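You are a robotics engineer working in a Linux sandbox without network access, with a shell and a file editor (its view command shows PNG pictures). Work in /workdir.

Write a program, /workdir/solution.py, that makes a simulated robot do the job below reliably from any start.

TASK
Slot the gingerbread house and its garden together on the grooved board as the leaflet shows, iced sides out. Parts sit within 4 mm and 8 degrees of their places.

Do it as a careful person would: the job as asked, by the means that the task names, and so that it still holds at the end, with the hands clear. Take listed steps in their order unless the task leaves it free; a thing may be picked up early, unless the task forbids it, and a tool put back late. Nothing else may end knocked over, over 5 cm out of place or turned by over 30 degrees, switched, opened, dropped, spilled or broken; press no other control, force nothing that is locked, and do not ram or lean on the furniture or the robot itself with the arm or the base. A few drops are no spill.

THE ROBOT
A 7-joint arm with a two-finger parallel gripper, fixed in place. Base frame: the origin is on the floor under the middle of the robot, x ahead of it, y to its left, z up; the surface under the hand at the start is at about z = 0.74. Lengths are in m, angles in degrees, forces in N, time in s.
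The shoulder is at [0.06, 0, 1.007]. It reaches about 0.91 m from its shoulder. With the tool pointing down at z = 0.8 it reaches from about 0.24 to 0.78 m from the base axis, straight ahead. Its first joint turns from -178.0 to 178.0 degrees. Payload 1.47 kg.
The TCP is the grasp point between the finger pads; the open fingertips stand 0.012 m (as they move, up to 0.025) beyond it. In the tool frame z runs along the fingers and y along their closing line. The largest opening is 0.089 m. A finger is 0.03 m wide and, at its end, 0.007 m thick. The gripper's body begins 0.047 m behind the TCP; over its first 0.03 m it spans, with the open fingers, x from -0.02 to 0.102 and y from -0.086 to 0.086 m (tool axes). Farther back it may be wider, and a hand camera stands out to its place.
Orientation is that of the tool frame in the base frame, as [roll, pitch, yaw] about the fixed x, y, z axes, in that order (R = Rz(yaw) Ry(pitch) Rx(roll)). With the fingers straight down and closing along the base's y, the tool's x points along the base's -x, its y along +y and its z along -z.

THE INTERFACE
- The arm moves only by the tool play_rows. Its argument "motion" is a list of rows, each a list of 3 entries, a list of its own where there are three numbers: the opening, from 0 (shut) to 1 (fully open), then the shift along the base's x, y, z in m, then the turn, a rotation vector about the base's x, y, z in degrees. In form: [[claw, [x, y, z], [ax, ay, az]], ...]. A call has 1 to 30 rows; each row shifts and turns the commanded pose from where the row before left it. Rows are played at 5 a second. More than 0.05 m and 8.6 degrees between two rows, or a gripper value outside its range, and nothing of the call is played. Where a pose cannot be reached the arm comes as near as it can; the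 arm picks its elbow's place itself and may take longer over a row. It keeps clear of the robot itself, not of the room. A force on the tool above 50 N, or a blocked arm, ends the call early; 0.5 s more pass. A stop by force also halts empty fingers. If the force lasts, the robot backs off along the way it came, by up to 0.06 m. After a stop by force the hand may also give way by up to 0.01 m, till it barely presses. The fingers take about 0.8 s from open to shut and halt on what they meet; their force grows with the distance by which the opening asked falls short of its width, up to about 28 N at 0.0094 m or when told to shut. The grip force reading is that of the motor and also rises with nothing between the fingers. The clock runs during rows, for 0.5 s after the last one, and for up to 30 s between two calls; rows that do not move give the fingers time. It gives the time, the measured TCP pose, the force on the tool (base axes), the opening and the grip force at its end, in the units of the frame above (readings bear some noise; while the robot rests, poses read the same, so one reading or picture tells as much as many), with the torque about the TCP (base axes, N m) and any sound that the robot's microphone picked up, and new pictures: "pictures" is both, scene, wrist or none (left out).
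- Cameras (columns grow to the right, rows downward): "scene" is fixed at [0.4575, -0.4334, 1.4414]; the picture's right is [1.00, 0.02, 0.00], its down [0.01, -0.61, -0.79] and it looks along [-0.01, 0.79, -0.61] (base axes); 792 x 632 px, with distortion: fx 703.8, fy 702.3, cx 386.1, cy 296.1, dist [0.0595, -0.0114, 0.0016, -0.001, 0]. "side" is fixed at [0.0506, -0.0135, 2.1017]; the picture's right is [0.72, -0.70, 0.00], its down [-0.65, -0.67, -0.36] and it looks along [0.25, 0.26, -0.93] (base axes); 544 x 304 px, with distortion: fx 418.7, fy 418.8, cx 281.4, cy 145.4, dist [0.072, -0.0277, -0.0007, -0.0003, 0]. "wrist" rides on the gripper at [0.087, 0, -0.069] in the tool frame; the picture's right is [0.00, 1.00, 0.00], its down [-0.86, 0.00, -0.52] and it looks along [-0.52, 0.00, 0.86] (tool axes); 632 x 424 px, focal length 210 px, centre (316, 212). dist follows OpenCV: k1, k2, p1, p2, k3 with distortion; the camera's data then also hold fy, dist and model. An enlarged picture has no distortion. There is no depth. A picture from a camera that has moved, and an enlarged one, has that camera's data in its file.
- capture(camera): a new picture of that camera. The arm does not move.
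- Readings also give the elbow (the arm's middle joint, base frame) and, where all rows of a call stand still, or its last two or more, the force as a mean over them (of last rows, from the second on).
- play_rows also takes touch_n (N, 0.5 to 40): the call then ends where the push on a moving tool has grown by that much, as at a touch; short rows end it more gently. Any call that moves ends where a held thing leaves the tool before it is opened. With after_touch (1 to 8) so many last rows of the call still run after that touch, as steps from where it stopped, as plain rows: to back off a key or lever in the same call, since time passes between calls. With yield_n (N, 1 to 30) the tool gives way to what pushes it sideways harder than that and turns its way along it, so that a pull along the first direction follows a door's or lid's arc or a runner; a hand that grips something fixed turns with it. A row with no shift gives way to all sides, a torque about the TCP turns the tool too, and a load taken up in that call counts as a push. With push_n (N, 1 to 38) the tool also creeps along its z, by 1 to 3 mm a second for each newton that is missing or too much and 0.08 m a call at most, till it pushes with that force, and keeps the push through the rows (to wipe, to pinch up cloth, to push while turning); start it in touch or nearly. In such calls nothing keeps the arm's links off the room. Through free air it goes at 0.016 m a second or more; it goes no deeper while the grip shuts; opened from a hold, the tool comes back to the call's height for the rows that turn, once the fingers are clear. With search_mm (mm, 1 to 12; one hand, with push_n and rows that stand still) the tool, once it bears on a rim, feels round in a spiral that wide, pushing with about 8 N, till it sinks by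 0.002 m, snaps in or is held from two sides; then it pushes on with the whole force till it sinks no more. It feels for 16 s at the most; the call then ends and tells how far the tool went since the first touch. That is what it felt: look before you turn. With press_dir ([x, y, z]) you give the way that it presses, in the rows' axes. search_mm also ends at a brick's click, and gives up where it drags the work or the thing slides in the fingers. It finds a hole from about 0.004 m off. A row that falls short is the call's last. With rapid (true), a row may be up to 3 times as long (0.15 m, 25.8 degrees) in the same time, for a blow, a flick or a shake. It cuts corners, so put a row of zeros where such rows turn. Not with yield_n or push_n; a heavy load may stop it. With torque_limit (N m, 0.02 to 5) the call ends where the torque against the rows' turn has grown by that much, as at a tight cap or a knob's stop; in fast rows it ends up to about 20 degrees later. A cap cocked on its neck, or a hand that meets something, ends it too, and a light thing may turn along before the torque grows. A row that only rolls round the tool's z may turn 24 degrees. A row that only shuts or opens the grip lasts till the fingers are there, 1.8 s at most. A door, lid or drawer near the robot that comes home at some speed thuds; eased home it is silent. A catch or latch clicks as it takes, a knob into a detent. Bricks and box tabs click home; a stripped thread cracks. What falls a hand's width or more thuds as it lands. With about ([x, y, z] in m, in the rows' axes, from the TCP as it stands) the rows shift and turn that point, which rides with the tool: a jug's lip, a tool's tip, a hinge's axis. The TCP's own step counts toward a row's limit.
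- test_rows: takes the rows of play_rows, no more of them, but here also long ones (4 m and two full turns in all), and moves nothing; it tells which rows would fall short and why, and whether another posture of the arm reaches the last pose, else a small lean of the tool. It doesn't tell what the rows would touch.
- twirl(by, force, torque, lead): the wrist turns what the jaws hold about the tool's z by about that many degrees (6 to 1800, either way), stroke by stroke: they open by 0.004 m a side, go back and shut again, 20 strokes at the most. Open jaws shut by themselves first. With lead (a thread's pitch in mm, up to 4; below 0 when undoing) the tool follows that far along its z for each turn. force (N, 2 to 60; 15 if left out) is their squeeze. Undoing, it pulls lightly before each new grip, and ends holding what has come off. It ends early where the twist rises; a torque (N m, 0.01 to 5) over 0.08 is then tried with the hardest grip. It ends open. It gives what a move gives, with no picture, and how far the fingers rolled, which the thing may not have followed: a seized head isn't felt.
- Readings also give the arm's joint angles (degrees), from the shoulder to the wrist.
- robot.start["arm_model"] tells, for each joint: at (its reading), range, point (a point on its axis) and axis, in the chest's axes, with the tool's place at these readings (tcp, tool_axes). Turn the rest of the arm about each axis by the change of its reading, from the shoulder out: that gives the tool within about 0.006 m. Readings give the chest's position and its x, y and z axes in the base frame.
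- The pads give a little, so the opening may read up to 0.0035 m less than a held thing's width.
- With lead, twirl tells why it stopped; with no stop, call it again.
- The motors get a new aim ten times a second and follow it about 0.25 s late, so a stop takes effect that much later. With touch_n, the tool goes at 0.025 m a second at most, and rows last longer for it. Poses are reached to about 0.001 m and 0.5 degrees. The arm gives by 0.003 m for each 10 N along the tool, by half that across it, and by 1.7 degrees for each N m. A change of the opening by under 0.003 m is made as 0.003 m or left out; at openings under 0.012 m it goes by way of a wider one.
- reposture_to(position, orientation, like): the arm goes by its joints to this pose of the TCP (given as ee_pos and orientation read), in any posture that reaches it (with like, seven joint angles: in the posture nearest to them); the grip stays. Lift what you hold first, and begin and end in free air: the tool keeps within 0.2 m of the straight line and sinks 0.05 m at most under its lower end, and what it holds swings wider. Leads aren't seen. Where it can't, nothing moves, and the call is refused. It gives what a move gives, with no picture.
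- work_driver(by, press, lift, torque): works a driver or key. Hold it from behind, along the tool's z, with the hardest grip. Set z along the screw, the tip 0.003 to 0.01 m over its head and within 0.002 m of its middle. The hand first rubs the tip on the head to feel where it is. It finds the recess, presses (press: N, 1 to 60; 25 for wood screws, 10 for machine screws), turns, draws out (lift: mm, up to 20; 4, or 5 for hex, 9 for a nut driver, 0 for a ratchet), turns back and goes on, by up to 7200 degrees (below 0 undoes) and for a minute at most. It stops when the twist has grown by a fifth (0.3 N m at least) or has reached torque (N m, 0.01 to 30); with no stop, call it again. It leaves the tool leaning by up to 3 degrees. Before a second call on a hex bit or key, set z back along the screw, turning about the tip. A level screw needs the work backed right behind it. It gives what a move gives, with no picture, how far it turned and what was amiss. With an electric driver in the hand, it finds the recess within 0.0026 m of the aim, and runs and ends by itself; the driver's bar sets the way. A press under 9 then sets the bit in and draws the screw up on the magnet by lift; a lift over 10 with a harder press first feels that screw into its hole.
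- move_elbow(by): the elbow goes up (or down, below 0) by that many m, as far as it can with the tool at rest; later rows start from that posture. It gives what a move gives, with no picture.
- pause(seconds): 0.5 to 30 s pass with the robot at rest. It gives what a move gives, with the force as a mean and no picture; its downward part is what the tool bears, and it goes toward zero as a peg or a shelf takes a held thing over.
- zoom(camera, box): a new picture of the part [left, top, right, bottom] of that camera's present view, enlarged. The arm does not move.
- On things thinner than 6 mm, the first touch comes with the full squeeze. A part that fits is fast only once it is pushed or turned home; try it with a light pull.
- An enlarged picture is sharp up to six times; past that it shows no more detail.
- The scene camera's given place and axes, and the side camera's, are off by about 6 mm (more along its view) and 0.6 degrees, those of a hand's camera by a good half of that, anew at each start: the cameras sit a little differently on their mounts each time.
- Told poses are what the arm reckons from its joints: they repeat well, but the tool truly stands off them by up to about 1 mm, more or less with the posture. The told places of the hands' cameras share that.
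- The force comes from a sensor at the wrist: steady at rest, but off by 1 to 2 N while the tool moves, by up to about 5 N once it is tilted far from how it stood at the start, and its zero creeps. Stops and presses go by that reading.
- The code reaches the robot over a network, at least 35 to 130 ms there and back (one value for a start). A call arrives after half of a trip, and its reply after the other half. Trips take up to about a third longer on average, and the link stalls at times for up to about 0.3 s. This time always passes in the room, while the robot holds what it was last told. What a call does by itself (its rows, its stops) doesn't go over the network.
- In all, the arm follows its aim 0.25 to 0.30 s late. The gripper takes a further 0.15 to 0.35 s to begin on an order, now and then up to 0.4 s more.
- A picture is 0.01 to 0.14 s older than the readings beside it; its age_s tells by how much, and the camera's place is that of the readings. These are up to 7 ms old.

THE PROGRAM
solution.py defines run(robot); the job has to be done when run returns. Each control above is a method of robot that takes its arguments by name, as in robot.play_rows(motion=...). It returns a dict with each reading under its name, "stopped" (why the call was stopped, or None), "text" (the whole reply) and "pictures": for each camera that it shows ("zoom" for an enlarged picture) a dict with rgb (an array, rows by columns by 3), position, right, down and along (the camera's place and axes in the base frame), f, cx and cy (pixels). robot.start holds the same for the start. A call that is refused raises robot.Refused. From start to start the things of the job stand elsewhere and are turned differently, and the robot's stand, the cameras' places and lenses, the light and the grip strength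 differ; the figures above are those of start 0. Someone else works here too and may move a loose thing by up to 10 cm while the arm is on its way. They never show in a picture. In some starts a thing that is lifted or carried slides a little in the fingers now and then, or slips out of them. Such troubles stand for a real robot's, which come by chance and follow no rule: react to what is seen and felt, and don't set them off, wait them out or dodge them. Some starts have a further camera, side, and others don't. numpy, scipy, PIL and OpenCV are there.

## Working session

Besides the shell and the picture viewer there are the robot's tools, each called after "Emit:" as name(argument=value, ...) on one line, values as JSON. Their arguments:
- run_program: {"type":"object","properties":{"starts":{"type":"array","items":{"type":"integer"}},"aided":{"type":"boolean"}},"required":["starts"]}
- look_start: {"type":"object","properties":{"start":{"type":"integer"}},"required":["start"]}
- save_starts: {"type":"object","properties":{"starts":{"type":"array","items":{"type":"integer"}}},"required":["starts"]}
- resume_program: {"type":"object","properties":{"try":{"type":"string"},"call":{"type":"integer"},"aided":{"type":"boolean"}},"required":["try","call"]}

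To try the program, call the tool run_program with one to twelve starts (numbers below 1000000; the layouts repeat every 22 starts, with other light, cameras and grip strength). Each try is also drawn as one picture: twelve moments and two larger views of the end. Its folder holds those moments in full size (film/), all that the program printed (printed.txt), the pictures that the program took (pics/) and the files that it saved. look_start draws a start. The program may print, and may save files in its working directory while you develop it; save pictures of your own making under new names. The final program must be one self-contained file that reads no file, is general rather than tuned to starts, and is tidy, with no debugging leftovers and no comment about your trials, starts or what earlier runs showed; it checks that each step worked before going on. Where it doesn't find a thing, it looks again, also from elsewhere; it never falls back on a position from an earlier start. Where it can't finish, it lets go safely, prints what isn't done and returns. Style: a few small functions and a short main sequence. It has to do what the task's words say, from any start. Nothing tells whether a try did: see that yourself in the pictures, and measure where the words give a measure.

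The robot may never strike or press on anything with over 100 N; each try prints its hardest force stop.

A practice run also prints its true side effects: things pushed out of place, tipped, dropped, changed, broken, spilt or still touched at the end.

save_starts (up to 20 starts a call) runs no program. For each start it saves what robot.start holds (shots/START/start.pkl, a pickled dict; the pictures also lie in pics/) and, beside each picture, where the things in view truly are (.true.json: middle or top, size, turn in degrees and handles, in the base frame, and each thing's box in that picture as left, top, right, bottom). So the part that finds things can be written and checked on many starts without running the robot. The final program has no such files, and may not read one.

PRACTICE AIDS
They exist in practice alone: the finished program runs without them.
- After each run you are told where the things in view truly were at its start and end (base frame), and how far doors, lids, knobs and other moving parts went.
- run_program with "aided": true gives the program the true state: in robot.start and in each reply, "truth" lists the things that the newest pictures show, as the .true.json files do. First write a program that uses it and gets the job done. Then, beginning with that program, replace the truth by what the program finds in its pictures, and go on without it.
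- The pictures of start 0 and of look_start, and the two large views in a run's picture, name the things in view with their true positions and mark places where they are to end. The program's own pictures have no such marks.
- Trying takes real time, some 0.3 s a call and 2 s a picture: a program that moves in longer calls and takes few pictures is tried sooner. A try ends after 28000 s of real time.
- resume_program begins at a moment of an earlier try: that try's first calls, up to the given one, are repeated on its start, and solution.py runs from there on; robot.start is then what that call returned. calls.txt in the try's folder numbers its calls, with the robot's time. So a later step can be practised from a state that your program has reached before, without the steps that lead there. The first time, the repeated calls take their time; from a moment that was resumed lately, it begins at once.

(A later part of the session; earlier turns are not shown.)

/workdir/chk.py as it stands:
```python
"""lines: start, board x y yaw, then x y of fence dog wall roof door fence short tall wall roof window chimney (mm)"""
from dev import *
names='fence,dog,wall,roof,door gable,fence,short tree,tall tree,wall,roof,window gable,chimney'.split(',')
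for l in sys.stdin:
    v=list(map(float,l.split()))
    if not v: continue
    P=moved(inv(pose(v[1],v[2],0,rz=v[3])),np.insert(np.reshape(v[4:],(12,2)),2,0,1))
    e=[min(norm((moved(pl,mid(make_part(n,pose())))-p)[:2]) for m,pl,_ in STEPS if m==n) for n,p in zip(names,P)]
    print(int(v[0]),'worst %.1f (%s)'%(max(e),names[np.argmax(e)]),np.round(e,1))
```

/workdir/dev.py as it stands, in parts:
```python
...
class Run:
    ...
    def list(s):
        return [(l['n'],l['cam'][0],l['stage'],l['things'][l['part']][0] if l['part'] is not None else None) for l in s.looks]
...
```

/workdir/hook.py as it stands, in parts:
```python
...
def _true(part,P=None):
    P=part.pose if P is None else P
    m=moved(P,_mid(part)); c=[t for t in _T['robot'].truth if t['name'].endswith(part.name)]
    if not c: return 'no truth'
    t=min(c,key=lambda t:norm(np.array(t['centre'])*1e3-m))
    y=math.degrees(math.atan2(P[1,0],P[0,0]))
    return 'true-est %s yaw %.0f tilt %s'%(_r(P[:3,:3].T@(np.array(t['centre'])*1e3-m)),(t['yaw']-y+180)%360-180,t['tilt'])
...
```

Emit:
run_program(starts=[13,15,14,16], aided=false)

```text
start 13: the program ran to its end; ended at 630 s after 293 calls; force stops 0; side effects: none; picture: runs/050_start13/film.png
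truly, at the start (base frame, m): grooved board middle [0.449, 0.23, 0.749], turned -41.0 degrees; gingerbread fence middle [0.18, 0.396, 0.767], turned -20.0 degrees; gingerbread dog middle [0.2, 0.448, 0.778], turned -20.0 degrees; gingerbread wall middle [0.218, 0.502, 0.787], turned -20.0 degrees; gingerbread roof middle [0.237, 0.555, 0.79], turned -20.0 degrees; gingerbread door gable middle [0.256, 0.607, 0.815], turned -20.0 degrees; gingerbread fence middle [0.599, -0.037, 0.767], turned -35.0 degrees; gingerbread short tree middle [0.629, 0.006, 0.781], turned -35.0 degrees; gingerbread tall tree middle [0.659, 0.05, 0.797], turned -35.0 degrees; gingerbread wall middle [0.689, 0.094, 0.787], turned -35.0 degrees; gingerbread roof middle [0.72, 0.137, 0.79], turned -35.0 degrees; gingerbread window gable middle [0.75, 0.181, 0.815], turned -35.0 degrees; gingerbread chimney middle [0.097, 0.6, 0.762], turned -100.0 degrees; cooling rack middle [0.674, 0.072, 0.75], turned -35.0 degrees
truly, at the end (base frame, m): grooved board middle [0.449, 0.23, 0.749], turned -41.0 degrees; gingerbread fence middle [0.318, 0.239, 0.769], turned -41.0 degrees; gingerbread dog middle [0.493, 0.125, 0.78], turned -41.0 degrees; gingerbread wall middle [0.401, 0.307, 0.789], turned -131.0 degrees; gingerbread roof middle [0.407, 0.303, 0.855], turned -131.0 degrees; gingerbread door gable middle [0.404, 0.247, 0.817], turned -41.0 degrees; gingerbread fence middle [0.408, 0.161, 0.769], turned 139.0 degrees; gingerbread short tree middle [0.554, 0.199, 0.783], turned -41.0 degrees; gingerbread tall tree middle [0.555, 0.199, 0.799], turned 48.0 degrees; gingerbread wall middle [0.464, 0.251, 0.789], turned 49.0 degrees; gingerbread roof middle [0.459, 0.258, 0.855], turned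 49.0 degrees; gingerbread window gable middle [0.46, 0.311, 0.817], turned 139.0 degrees; gingerbread chimney middle [0.449, 0.299, 0.901], turned 139.0 degrees; cooling rack middle [0.674, 0.072, 0.75], turned -35.0 degrees; cooling rack middle [0.218, 0.502, 0.75], turned -20.0 degrees

start 15: the program ran to its end; ended at 864 s after 373 calls; force stops 0; side effects: none; picture: runs/050_start15/film.png
truly, at the start (base frame, m): grooved board middle [0.452, 0.417, 0.749], turned 48.0 degrees; gingerbread fence middle [0.13, 0.535, 0.767], turned -33.0 degrees; gingerbread dog middle [0.162, 0.582, 0.778], turned -33.0 degrees; gingerbread wall middle [0.192, 0.63, 0.787], turned -33.0 degrees; gingerbread roof middle [0.222, 0.677, 0.79], turned -33.0 degrees; gingerbread door gable middle [0.253, 0.724, 0.815], turned -33.0 degrees; gingerbread fence middle [0.552, 0.15, 0.767], turned -36.0 degrees; gingerbread short tree middle [0.583, 0.193, 0.781], turned -36.0 degrees; gingerbread tall tree middle [0.614, 0.236, 0.797], turned -36.0 degrees; gingerbread wall middle [0.645, 0.279, 0.787], turned -36.0 degrees; gingerbread roof middle [0.676, 0.322, 0.79], turned -36.0 degrees; gingerbread window gable middle [0.707, 0.365, 0.815], turned -36.0 degrees; gingerbread chimney middle [0.288, 0.457, 0.762], turned -51.0 degrees
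truly, at the end (base frame, m): grooved board middle [0.452, 0.417, 0.749], turned 48.0 degrees; gingerbread fence middle [0.52, 0.375, 0.769], turned 48.0 degrees; gingerbread dog middle [0.557, 0.46, 0.78], turned 49.0 degrees; gingerbread wall middle [0.376, 0.369, 0.789], turned -42.0 degrees; gingerbread roof middle [0.426, 0.426, 0.855], turned 138.0 degrees; gingerbread door gable middle [0.434, 0.372, 0.817], turned 48.0 degrees; gingerbread fence middle [0.442, 0.286, 0.769], turned 48.0 degrees; gingerbread short tree middle [0.485, 0.52, 0.783], turned 48.0 degrees; gingerbread tall tree middle [0.486, 0.52, 0.799], turned 138.0 degrees; gingerbread wall middle [0.432, 0.432, 0.789], turned 138.0 degrees; gingerbread roof middle [0.381, 0.374, 0.855], turned -42.0 degrees; gingerbread window gable middle [0.371, 0.428, 0.817], turned -132.0 degrees; gingerbread chimney middle [0.384, 0.416, 0.902], turned -132.0 degrees; cooling rack middle [0.629, 0.257, 0.75], turned -36.0 degrees
Looking for the door gable: it slipped out of the fingers.
Looking for the wall: it slipped out of the fingers.

start 14: the program ran to its end; ended at 642 s after 299 calls; force stops 0; side effects: none; picture: runs/050_start14/film.png
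truly, at the start (base frame, m): grooved board middle [0.49, 0.241, 0.749], turned -81.0 degrees; gingerbread fence middle [0.264, 0.377, 0.767], turned -26.0 degrees; gingerbread dog middle [0.289, 0.428, 0.778], turned -26.0 degrees; gingerbread wall middle [0.313, 0.479, 0.787], turned -26.0 degrees; gingerbread roof middle [0.337, 0.529, 0.79], turned -26.0 degrees; gingerbread door gable middle [0.361, 0.58, 0.815], turned -26.0 degrees; gingerbread fence middle [0.604, -0.101, 0.767], turned -38.0 degrees; gingerbread short tree middle [0.637, -0.059, 0.781], turned -38.0 degrees; gingerbread tall tree middle [0.67, -0.018, 0.797], turned -38.0 degrees; gingerbread wall middle [0.703, 0.024, 0.787], turned -38.0 degrees; gingerbread roof middle [0.736, 0.065, 0.79], turned -38.0 degrees; gingerbread window gable middle [0.769, 0.107, 0.815], turned -38.0 degrees; gingerbread chimney middle [0.168, 0.614, 0.762], turned 20.0 degrees; cooling rack middle [0.687, 0.003, 0.75], turned -38.0 degrees
truly, at the end (base frame, m): grooved board middle [0.49, 0.241, 0.749], turned -81.0 degrees; gingerbread fence middle [0.395, 0.333, 0.769], turned 100.0 degrees; gingerbread dog middle [0.457, 0.132, 0.78], turned -80.0 degrees; gingerbread wall middle [0.502, 0.332, 0.789], turned -171.0 degrees; gingerbread roof middle [0.504, 0.324, 0.855], turned -171.0 degrees; gingerbread door gable middle [0.467, 0.284, 0.817], turned -81.0 degrees; gingerbread fence middle [0.414, 0.212, 0.769], turned -81.0 degrees; gingerbread short tree middle [0.551, 0.151, 0.783], turned -81.0 degrees; gingerbread tall tree middle [0.552, 0.152, 0.799], turned 9.0 degrees; gingerbread wall middle [0.516, 0.249, 0.789], turned 9.0 degrees; gingerbread roof middle [0.515, 0.257, 0.855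], turned 9.0 degrees; gingerbread window gable middle [0.55, 0.297, 0.817], turned 99.0 degrees; gingerbread chimney middle [0.535, 0.295, 0.901], turned -81.0 degrees; cooling rack middle [0.313, 0.479, 0.75], turned -26.0 degrees

start 16: the program ran to its end; ended at 1857 s after 841 calls; force stops 0; side effects: none; picture: runs/050_start16/film.png
truly, at the start (base frame, m): grooved board middle [0.477, -0.21, 0.749], turned 168.0 degrees; gingerbread fence middle [0.334, 0.032, 0.767], turned -72.0 degrees; gingerbread dog middle [0.388, 0.048, 0.778], turned -72.0 degrees; gingerbread wall middle [0.441, 0.067, 0.787], turned -72.0 degrees; gingerbread roof middle [0.494, 0.084, 0.79], turned -72.0 degrees; gingerbread door gable middle [0.548, 0.101, 0.815], turned -72.0 degrees; gingerbread fence middle [0.348, -0.498, 0.767], turned -84.0 degrees; gingerbread short tree middle [0.401, -0.493, 0.781], turned -84.0 degrees; gingerbread tall tree middle [0.454, -0.488, 0.797], turned -84.0 degrees; gingerbread wall middle [0.506, -0.483, 0.787], turned -84.0 degrees; gingerbread roof middle [0.559, -0.478, 0.79], turned -84.0 degrees; gingerbread window gable middle [0.612, -0.472, 0.815], turned -84.0 degrees; gingerbread chimney middle [0.441, 0.284, 0.762], turned 57.0 degrees; cooling rack middle [0.48, -0.485, 0.75], turned -84.0 degrees; cooling rack middle [0.441, 0.067, 0.75], turned -72.0 degrees
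truly, at the end (base frame, m): grooved board middle [0.477, -0.21, 0.749], turned 168.0 degrees; gingerbread fence middle [0.336, 0.032, 0.767], turned -72.0 degrees; gingerbread dog middle [0.385, 0.047, 0.778], turned -72.0 degrees; gingerbread wall middle [0.557, -0.254, 0.789], turned 77.0 degrees; gingerbread roof middle [0.428, 0.062, 0.785], turned 18.0 degrees; gingerbread door gable middle [0.525, -0.203, 0.817], turned 168.0 degrees; gingerbread fence middle [0.348, -0.498, 0.767], turned -84.0 degrees; gingerbread short tree middle [0.401, -0.493, 0.781], turned -84.0 degrees; gingerbread tall tree middle [0.454, -0.488, 0.797], turned -84.0 degrees; gingerbread wall middle [0.475, -0.236, 0.789], turned -102.0 degrees; gingerbread roof middle [0.559, -0.478, 0.79], turned -84.0 degrees; gingerbread window gable middle [0.507, -0.286, 0.817], turned -13.0 degrees; gingerbread chimney middle [0.441, 0.284, 0.762], turned 57.0 degrees; cooling rack middle [0.443, 0.067, 0.75], turned -72.0 degrees
Looking for the roof: it slipped out of the fingers.
Looking for the roof: it could not be gripped.
Looking for the roof: it could not be gripped.
Stopped: the roof would not stay at its place. Not in place: roof, roof, chimney, short tree, tall tree, fence, fence, dog.
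```

```bash
cd /workdir && python chk.py <<'EOF'
13 449 230 -41 318 239 493 125 401 307 407 303 404 247 408 161 554 199 555 199 464 251 459 258 460 311 449 299
15 452 417 48 520 375 557 460 376 369 426 426 434 372 442 286 485 520 486 520 432 432 381 374 371 428 384 416
14 490 241 -81 395 333 457 132 502 332 504 324 467 284 414 212 551 151 552 152 516 249 515 257 550 297 535 295
EOF
sed -n '/== roof/,$p' runs/050_start16/dev.log | sed 's/no truth//' | cut -c1-170 | head -150
```

```text
13 worst 2.7 (roof) [0.9 0.4 1.6 2.6 0.3 1.2 1.7 2.6 0.9 2.7 1.4 2.1]
15 worst 1.9 (tall tree) [1.5 0.8 0.8 0.4 0.6 1.  0.9 1.9 0.8 1.1 1.2 1.3]
14 worst 3.2 (chimney) [0.9 0.6 1.5 1.9 1.5 1.8 1.2 2.3 2.1 2.4 1.4 3.2]
== roof n=130
  plan F0 > board 14 depth 10
  measure n=133 roof 0.93 
  held n=136 w 5.6/7.0
   ! 137 stopped in row 26: the held thing left the tool; the commanded pose is now the measured on ['heard: thud'] t 300.2
  iced -0.892
  identify n=155 roof True 0.99 [601 -114 754] [593 -154 767] normal [0.05 0.27 0.96] 
  review n=155 4
  plan E38 > rack 50 depth 12
  measure n=158 roof 0.94 
  reach n=161 False [2.5 0.5 -3.6]
  iced -0.891
  identify n=179 roof True 0.98 [601 -113 754] [593 -154 766] normal [0.05 0.26 0.96] 
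  review n=179 4
  plan E38 > rack 50 depth 12
  measure n=182 roof 0.95 
  reach n=185 False [1.6 0.7 -3.8]
  iced -0.891
  identify n=203 roof True 0.99 [601 -113 754] [593 -154 766] normal [0.05 0.26 0.96] 
  review n=203 4
  plan E47 > rack 40 depth 12
  measure n=206 roof 0.92 
  reach n=209 True [1.6 0.4 -2.7]
  held n=211 w 80.4/85.0
  measure n=214 rack 0.80 
  touch n=217 [8.1 0.2 0.4 -0.1 0.1 -0.2]
  touch n=220 [8.3 3.5 -0.2 -0.0 -0.0 -0.2]
  touch n=223 [8.3 -2.3 -0.2 -0.1 0.1 -0.2]
  no touch n=226 [-4.0 5.7 -0.4 0.0 0.1 -0.3]
  measure n=236 roof 0.11 
  iced -0.891
  identify n=252 roof True 0.97 [424 62 785] [410 102 786] normal [0.46 0.17 0.87] 
  review n=252 2
  in place False [280.0 181.4 84.3 131.9 4.2 -82.8]
  plan E20 > rack 35 depth 12
  measure n=255 roof 0.93 
  reach n=258 True [-0.0 0.1 2.1]
  held n=260 w 80.4/85.0
  measure n=263 rack 0.81 
  touch n=266 [-7.6 1.0 0.3 -0.1 0.3 -0.1]
  touch n=269 [-7.6 3.6 0.1 -0.1 0.4 -0.1]
  touch n=272 [-7.8 -2.1 -0.0 -0.1 0.3 -0.1]
  no touch n=275 [3.4 5.7 0.2 -0.1 0.3 0.0]
  measure n=285 roof 0.06 
  iced -0.891
  identify n=301 roof True 0.97 [424 63 785] [410 104 786] normal [0.46 0.17 0.87] 
  review n=301 2
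  in place False [281.4 181.4 84.4 131.7 4.1 -83.2]
  plan E20 > rack 35 depth 12
  measure n=304 roof 0.93 
  reach n=307 True [-0.4 -0.4 2.1]
  held n=309 w 80.1/85.0
  measure n=312 rack 0.83 
  touch n=315 [-7.7 0.7 -0.4 -0.0 0.2 0.0]
  touch n=318 [-7.5 4.2 -0.0 -0.0 0.2 0.0]
  touch n=321 [-7.7 -2.2 -0.2 -0.0 0.2 0.0]
  no touch n=324 [3.5 5.9 0.3 -0.1 0.2 0.1]
  measure n=334 roof 0.17 
  iced 0.891
  identify n=350 roof True 0.98 [424 61 785] [410 101 786] normal [0.46 0.18 0.87] 
  review n=350 2
  in place False [279.3 181.0 84.0 132.2 4.9 -81.8]
  plan E20 > rack 35 depth 12
  measure n=353 roof 0.89 
  reach n=356 True [-0.0 0.4 2.0]
  held n=358 w 80.4/85.0
  measure n=361 rack 0.81 
  touch n=364 [-7.2 0.8 -0.0 0.3 0.2 -0.1]
  touch n=367 [-7.2 4.0 0.2 0.3 0.2 -0.1]
  touch n=370 [-7.4 -1.9 -0.2 0.3 0.2 -0.1]
  no touch n=373 [3.7 5.8 0.2 0.2 0.1 -0.1]
  measure n=383 roof 0.07 
  iced -0.891
  identify n=399 roof True 0.96 [425 63 785] [411 103 786] normal [0.47 0.16 0.87] 
  review n=399 2
  in place False [280.8 181.1 83.9 132.0 4.0 -83.2]
  plan E20 > rack 35 depth 12
  measure n=402 roof 0.93 
  reach n=405 True [0.1 0.3 2.2]
  held n=407 w 80.4/85.0
  measure n=410 rack 0.81 
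  touch n=413 [-7.4 1.2 -0.2 0.2 0.2 0.0]
  touch n=416 [-7.5 4.2 0.2 0.1 0.2 0.0]
  touch n=419 [-7.5 -1.5 0.5 0.2 0.2 0.0]
  no touch n=422 [2.8 6.0 0.2 0.2 0.1 0.0]
  measure n=432 roof 0.16 
  iced 0.891
  identify n=448 roof True 0.97 [425 62 785] [411 102 786] normal [0.46 0.17 0.87] 
  review n=448 2
  in place False [280.5 180.5 83.5 131.6 4.1 -83.0]
  plan E21 > rack 35 depth 12
  measure n=451 roof 0.93 
  reach n=454 True [0.0 0.7 0.8]
  held n=456 w 80.4/85.0
  measure n=459 rack 0.81 
  touch n=462 [-7.4 0.7 0.1 0.1 0.2 -0.2]
  touch n=465 [-7.2 4.0 0.0 0.1 0.2 -0.2]
  touch n=468 [-7.2 -2.1 0.0 0.1 0.2 -0.2]
  no touch n=471 [2.9 6.0 -0.1 0.1 0.2 -0.1]
  measure n=481 roof 0.14 
  iced 0.891
  identify n=497 roof True 0.98 [426 61 785] [440 21 786] normal [0.46 0.17 0.87] 
  review n=497 2
  in place False [279.0 180.3 83.0 -91.6 -37.0 -146.9]
  plan E20 > rack 35 depth 12
  measure n=500 roof 0.90 
  reach n=503 True [-0.8 -1.2 1.7]
  held n=505 w 80.4/85.0
  measure n=508 rack 0.80 
  touch n=511 [8.5 1.1 -0.6 0.1 0.0 0.3]
  touch n=514 [8.9 3.6 0.6 -0.0 -0.0 0.3]
  touch n=517 [8.8 -1.5 0.0 -0.0 -0.0 0.3]
  no touch n=520 [-2.9 6.0 0.3 0.0 -0.1 0.3]
  measure n=530 roof 0.09 
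  iced -0.891
  identify n=546 roof True 0.97 [425 62 785] [411 102 786] normal [0.46 0.17 0.87] 
  review n=546 2
  in place False [280.3 180.6 83.6 131.6 4.0 -83.3]
  plan E20 > rack 35 depth 12
  measure n=549 roof 0.92 
  reach n=552 True [-1.0 -0.5 1.5]
  held n=554 w 80.1/85.0
  measure n=557 rack 0.73 
  touch n=560 [-7.6 0.3 0.0 -0.1 0.0 -0.4]
  touch n=563 [-7.4 3.1 0.6 -0.2 0.0 -0.4]
  touch n=566 [-7.4 -2.6 0.0 -0.1 0.0 -0.3]
  no touch n=569 [3.2 6.2 -0.0 -0.2 -0.1 -0.3]
  measure n=579 roof 0.17 
  iced -0.891
  identify n=595 roof True 0.98 [425 61 785] [440 21 786] normal [0.46 0.17 0.87] 
  review n=595 2
  in place False [278.8 180.5 83.5 -90.7 -37.1 -146.8]
  plan E20 > rack 35 depth 12
  measure n=598 roof 0.86 
  reach n=601 True [-0.9 -0.3 1.7]
  held n=603 w 80.1/85.0
  measure n=606 rack 0.79 
  touch n=609 [7.3 0.8 0.0 -0.1 0.3 0.0]
  touch n=612 [6.9 3.8 0.0 -0.1 0.2 0.0]
  touch n=615 [7.1 -1.9 0.4 -0.2 0.3 0.0]
  no touch n=618 [-4.0 5.6 0.1 -0.1 0.2 0.0]
  measure n=628 roof 0.06 
  iced 0.891
  identify n=644 roof True 0.97 [425 63 785] [412 103 786] normal [0.46 0.16 0.87] 
  review n=644 2
  in place False [281.0 180.6 83.5 131.6 3.7 -83.8]
  plan E20 > rack 35 depth 12
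  measure n=647 roof 0.94 
  reach n=650 True [-1.0 -0.9 1.6]
  held n=652 w 80.1/85.0
```

View /workdir/runs/050_start16/film.png

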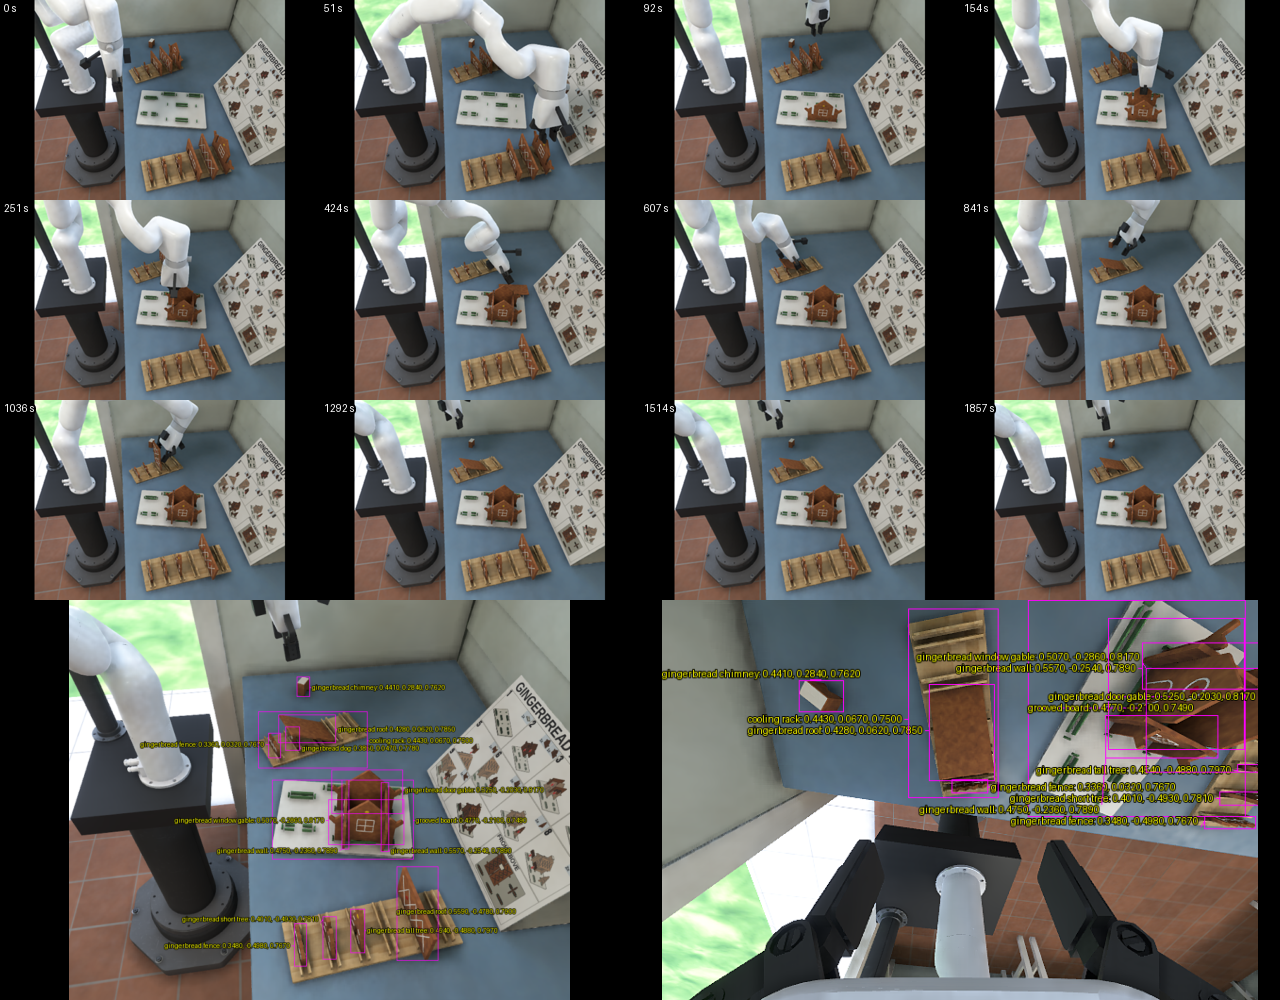

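```bash
cd /workdir && cat ov.py show.py && python ov.py 050_start16 255 262 263 282 283 284 285 2>&1 | tail -3; python - <<'EOF'
from dev import *
r=Run('050_start16')
print([x for x in r.list() if 250<x[0]<290])
EOF
```

```text
from dev import *
r=Run(sys.argv[1]); ns=list(map(int,sys.argv[2:])); ims=[]
for n in ns:
    t,part=r.table(n); ims.append(overlay(r.view(t,n),t.things))
mosaic(ims,2,'v')
from dev import *
def show(r,a,b):
    for n,name,k,rep in r.calls:
        if a<=n<=b:
            m=k.get('motion')
            print(n,name,len(m) if m else '',m[0][0] if m else '',{x:y for x,y in k.items() if x!='motion'},np.round(np.array(rep.get('ee_pos',[0]))*1e3,1),rep.get('orientation'),'w',rep.get('width'),'gf',rep.get('grasp_force'),'F',rep.get('wrist_force'),str(rep.get('stopped'))[:50],rep.get('joint angles'))
if __name__=='__main__':
    r=Run(sys.argv[1]); show(r,int(sys.argv[2]),int(sys.argv[3]))
    def index(s,n): return [i for i,l in enumerate(s.looks) if l['n']==n][0]
                           ~~~~~~~~~~~~~~~~~~~~~~~~~~~~~~~~~~~~~~~~~~~~~~^^^
IndexError: list index out of range
[(252, 'w', 'locate', 'roof'), (255, 'w', 'take', 'roof'), (262, 'w', 'carry', 'roof'), (263, 'w', 'carry', 'roof'), (279, 'w', 'placed', 'roof'), (281, 'w', 'placed', 'roof'), (283, 'w', 'placed', 'roof'), (285, 'w', 'placed', 'roof'), (287, 'w', 'locate', 'roof'), (289, 'w', 'locate', 'roof')]
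```

```bash
cd /workdir && python lg.py 050_start15 | head -40; ls runs/048_start13/pics/*.png | wc -l; ls runs/048_start13/pics/*.png | xargs -n1 basename | tr '\n' ' ' | cut -c1-3500
```

```text
050_start15 12 parts
== door gable #41 
  plan F21 > board 20 depth 12 | m #44 0.90 no truth | held #47 w 5.8/7 |  ! 48 LEFT [] | iced -0.858 | 
  id #66 door gable True 0.83 [235 679 807] [255 709 750] normal [0.46 0.71 0.53] no truth | review #66 4 | m #74 0.31 no truth | iced -0.671 | 
  id #90 roof True 0.96 [219 671 791] [223 678 748] normal [0.54 0.82 0.18] no truth 
  plan F32 > board 0 depth 12 | m #93 0.77 no truth | held #96 w 5.8/7 | m #98 0.89 no truth | touch #101 [0.3 0.2 0.3 0.2 -0.1 0.0] | m #111 0.94 no truth | iced -0.893 | in place True
== wall #134 
  plan F0 > board 0 depth 100 | m #137 0.82 no truth | held #140 w 6.1/7 |  ! 141 LEFT ['heard: thud'] | iced 0.952 | 
  id #159 wall True 0.97 [625 295 799] [625 295 759] normal [0.28 0.96 0.00] no truth | review #159 5 
  plan F0 > board 0 depth 100 | m #162 0.91 no truth | held #165 w 6.1/7 | m #167 0.90 no truth | no touch #172 [-0 -0.2 -1 0.1 -0.1 -0.1] | m #182 0.96 no truth | iced -0.731 | in place True
== fence #317 
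  plan F10 > board 11 depth 12 | m #320 0.68 no truth | held #323 w 5.8/7 | m #326 0.90 no truth | touch #329 [0.2 0.7 7.8 -0.1 0.1 -0.2] | pressed [0.8 0.3 7.3 -0.2 -0.8 0.2] | touch #333 [-4.1 0.7 3.4 0.3 0.5 0.1] | pressed [-4.3 0.8 2.1 -0.2 2.6 -0.1] | m #344 0.92 no truth | in place True
   plain offsets 0(0.87) 1(0.97) 1(0.99) 0(0.92) 0(0.93) 1(0.97) 1(0.87) 0(0.95) 0(0.91)
202
000_scene.png 000_side.png 000_wrist.png 003_wrist.png 005_wrist.png 008_wrist.png 009_scene.png 013_wrist.png 016_wrist.png 018_wrist.png 021_wrist.png 026_wrist.png 034_wrist.png 043_zoom.png 045_zoom.png 048_zoom.png 050_zoom.png 054_wrist.png 065_wrist.png 067_wrist.png 069_wrist.png 072_wrist.png 075_zoom.png 077_zoom.png 079_zoom.png 081_zoom.png 085_wrist.png 091_wrist.png 099_zoom.png 102_zoom.png 104_zoom.png 106_zoom.png 111_wrist.png 118_wrist.png 128_zoom.png 130_zoom.png 133_zoom.png 135_zoom.png 138_wrist.png 144_wrist.png 155_zoom.png 157_zoom.png 159_zoom.png 161_zoom.png 166_wrist.png 172_wrist.png 182_zoom.png 185_zoom.png 187_zoom.png 189_zoom.png 192_wrist.png 198_wrist.png 208_zoom.png 210_zoom.png 212_zoom.png 214_zoom.png 221_zoom.png 223_zoom.png 225_zoom.png 227_zoom.png 231_wrist.png 240_wrist.png 242_wrist.png 244_wrist.png 246_wrist.png 249_zoom.png 251_zoom.png 253_zoom.png 255_zoom.png 257_zoom.png 260_zoom.png 262_zoom.png 264_zoom.png 266_wrist.png 268_wrist.png 270_wrist.png 272_wrist.png 275_zoom.png 277_zoom.png 279_zoom.png 281_zoom.png 285_wrist.png 293_wrist.png 295_wrist.png 297_wrist.png 300_wrist.png 302_zoom.png 304_zoom.png 306_zoom.png 308_zoom.png 314_wrist.png 316_wrist.png 318_wrist.png 320_wrist.png 322_zoom.png 324_zoom.png 327_zoom.png 329_zoom.png 334_wrist.png 336_wrist.png 339_wrist.png 341_wrist.png 343_zoom.png 345_zoom.png 347_zoom.png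 349_zoom.png 355_wrist.png 357_wrist.png 359_wrist.png 361_wrist.png 363_zoom.png 365_zoom.png 367_zoom.png 369_zoom.png 375_wrist.png 377_wrist.png 379_wrist.png 381_wrist.png 383_zoom.png 385_zoom.png 387_zoom.png 389_zoom.png 395_wrist.png 397_wrist.png 399_wrist.png 401_wrist.png 403_zoom.png 405_zoom.png 407_zoom.png 409_zoom.png 415_wrist.png 417_wrist.png 419_wrist.png 421_wrist.png 423_zoom.png 425_zoom.png 427_zoom.png 429_zoom.png 435_wrist.png 437_wrist.png 439_wrist.png 441_wrist.png 443_zoom.png 445_zoom.png 447_zoom.png 449_zoom.png 455_wrist.png 457_wrist.png 459_wrist.png 461_wrist.png 463_zoom.png 465_zoom.png 467_zoom.png 469_zoom.png 471_wrist.png 474_wrist.png 476_wrist.png 478_wrist.png 480_zoom.png 482_zoom.png 484_zoom.png 486_zoom.png 488_wrist.png 490_wrist.png 492_wrist.png 494_wrist.png 497_zoom.png 499_zoom.png 501_zoom.png 503_zoom.png 505_wrist.png 507_wrist.png 509_wrist.png 511_wrist.png 513_zoom.png 515_zoom.png 517_zoom.png 519_zoom.png 522_wrist.png 524_wrist.png 526_wrist.png 528_wrist.png 530_zoom.png 532_zoom.png 534_zoom.png 536_zoom.png 538_wrist.png 540_wrist.png 542_wrist.png 544_wrist.png 546_zoom.png 549_zoom.png 551_zoom.png 553_zoom.png 555_wrist.png 557_wrist.png 559_wrist.png 561_wrist.png 563_zoom.png 565_zoom.png 567_zoom.png 569_zoom.png 
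```

```bash
cd /workdir && python ov.py 050_start16 255 262 263 279 && cp pics/v.png pics/v1.png && python - <<'EOF'
import cv2,numpy as np
fs='214_zoom 221_zoom 227_zoom 231_wrist 240_wrist 249_zoom 255_zoom 257_zoom 264_zoom 266_wrist 275_zoom 281_zoom 285_wrist 293_wrist 302_zoom 308_zoom 314_wrist 322_zoom 324_zoom 329_zoom'.split()
ims=[]
for f in fs:
    im=cv2.resize(cv2.imread(f'runs/048_start13/pics/{f}.png'),(400,268)); cv2.putText(im,f,(5,20),0,0.6,(0,255,255),2); ims.append(im)
cv2.imwrite('pics/v2.png',np.vstack([np.hstack(ims[i:i+4]) for i in range(0,20,4)]))
EOF
```

```text
(no output)
```

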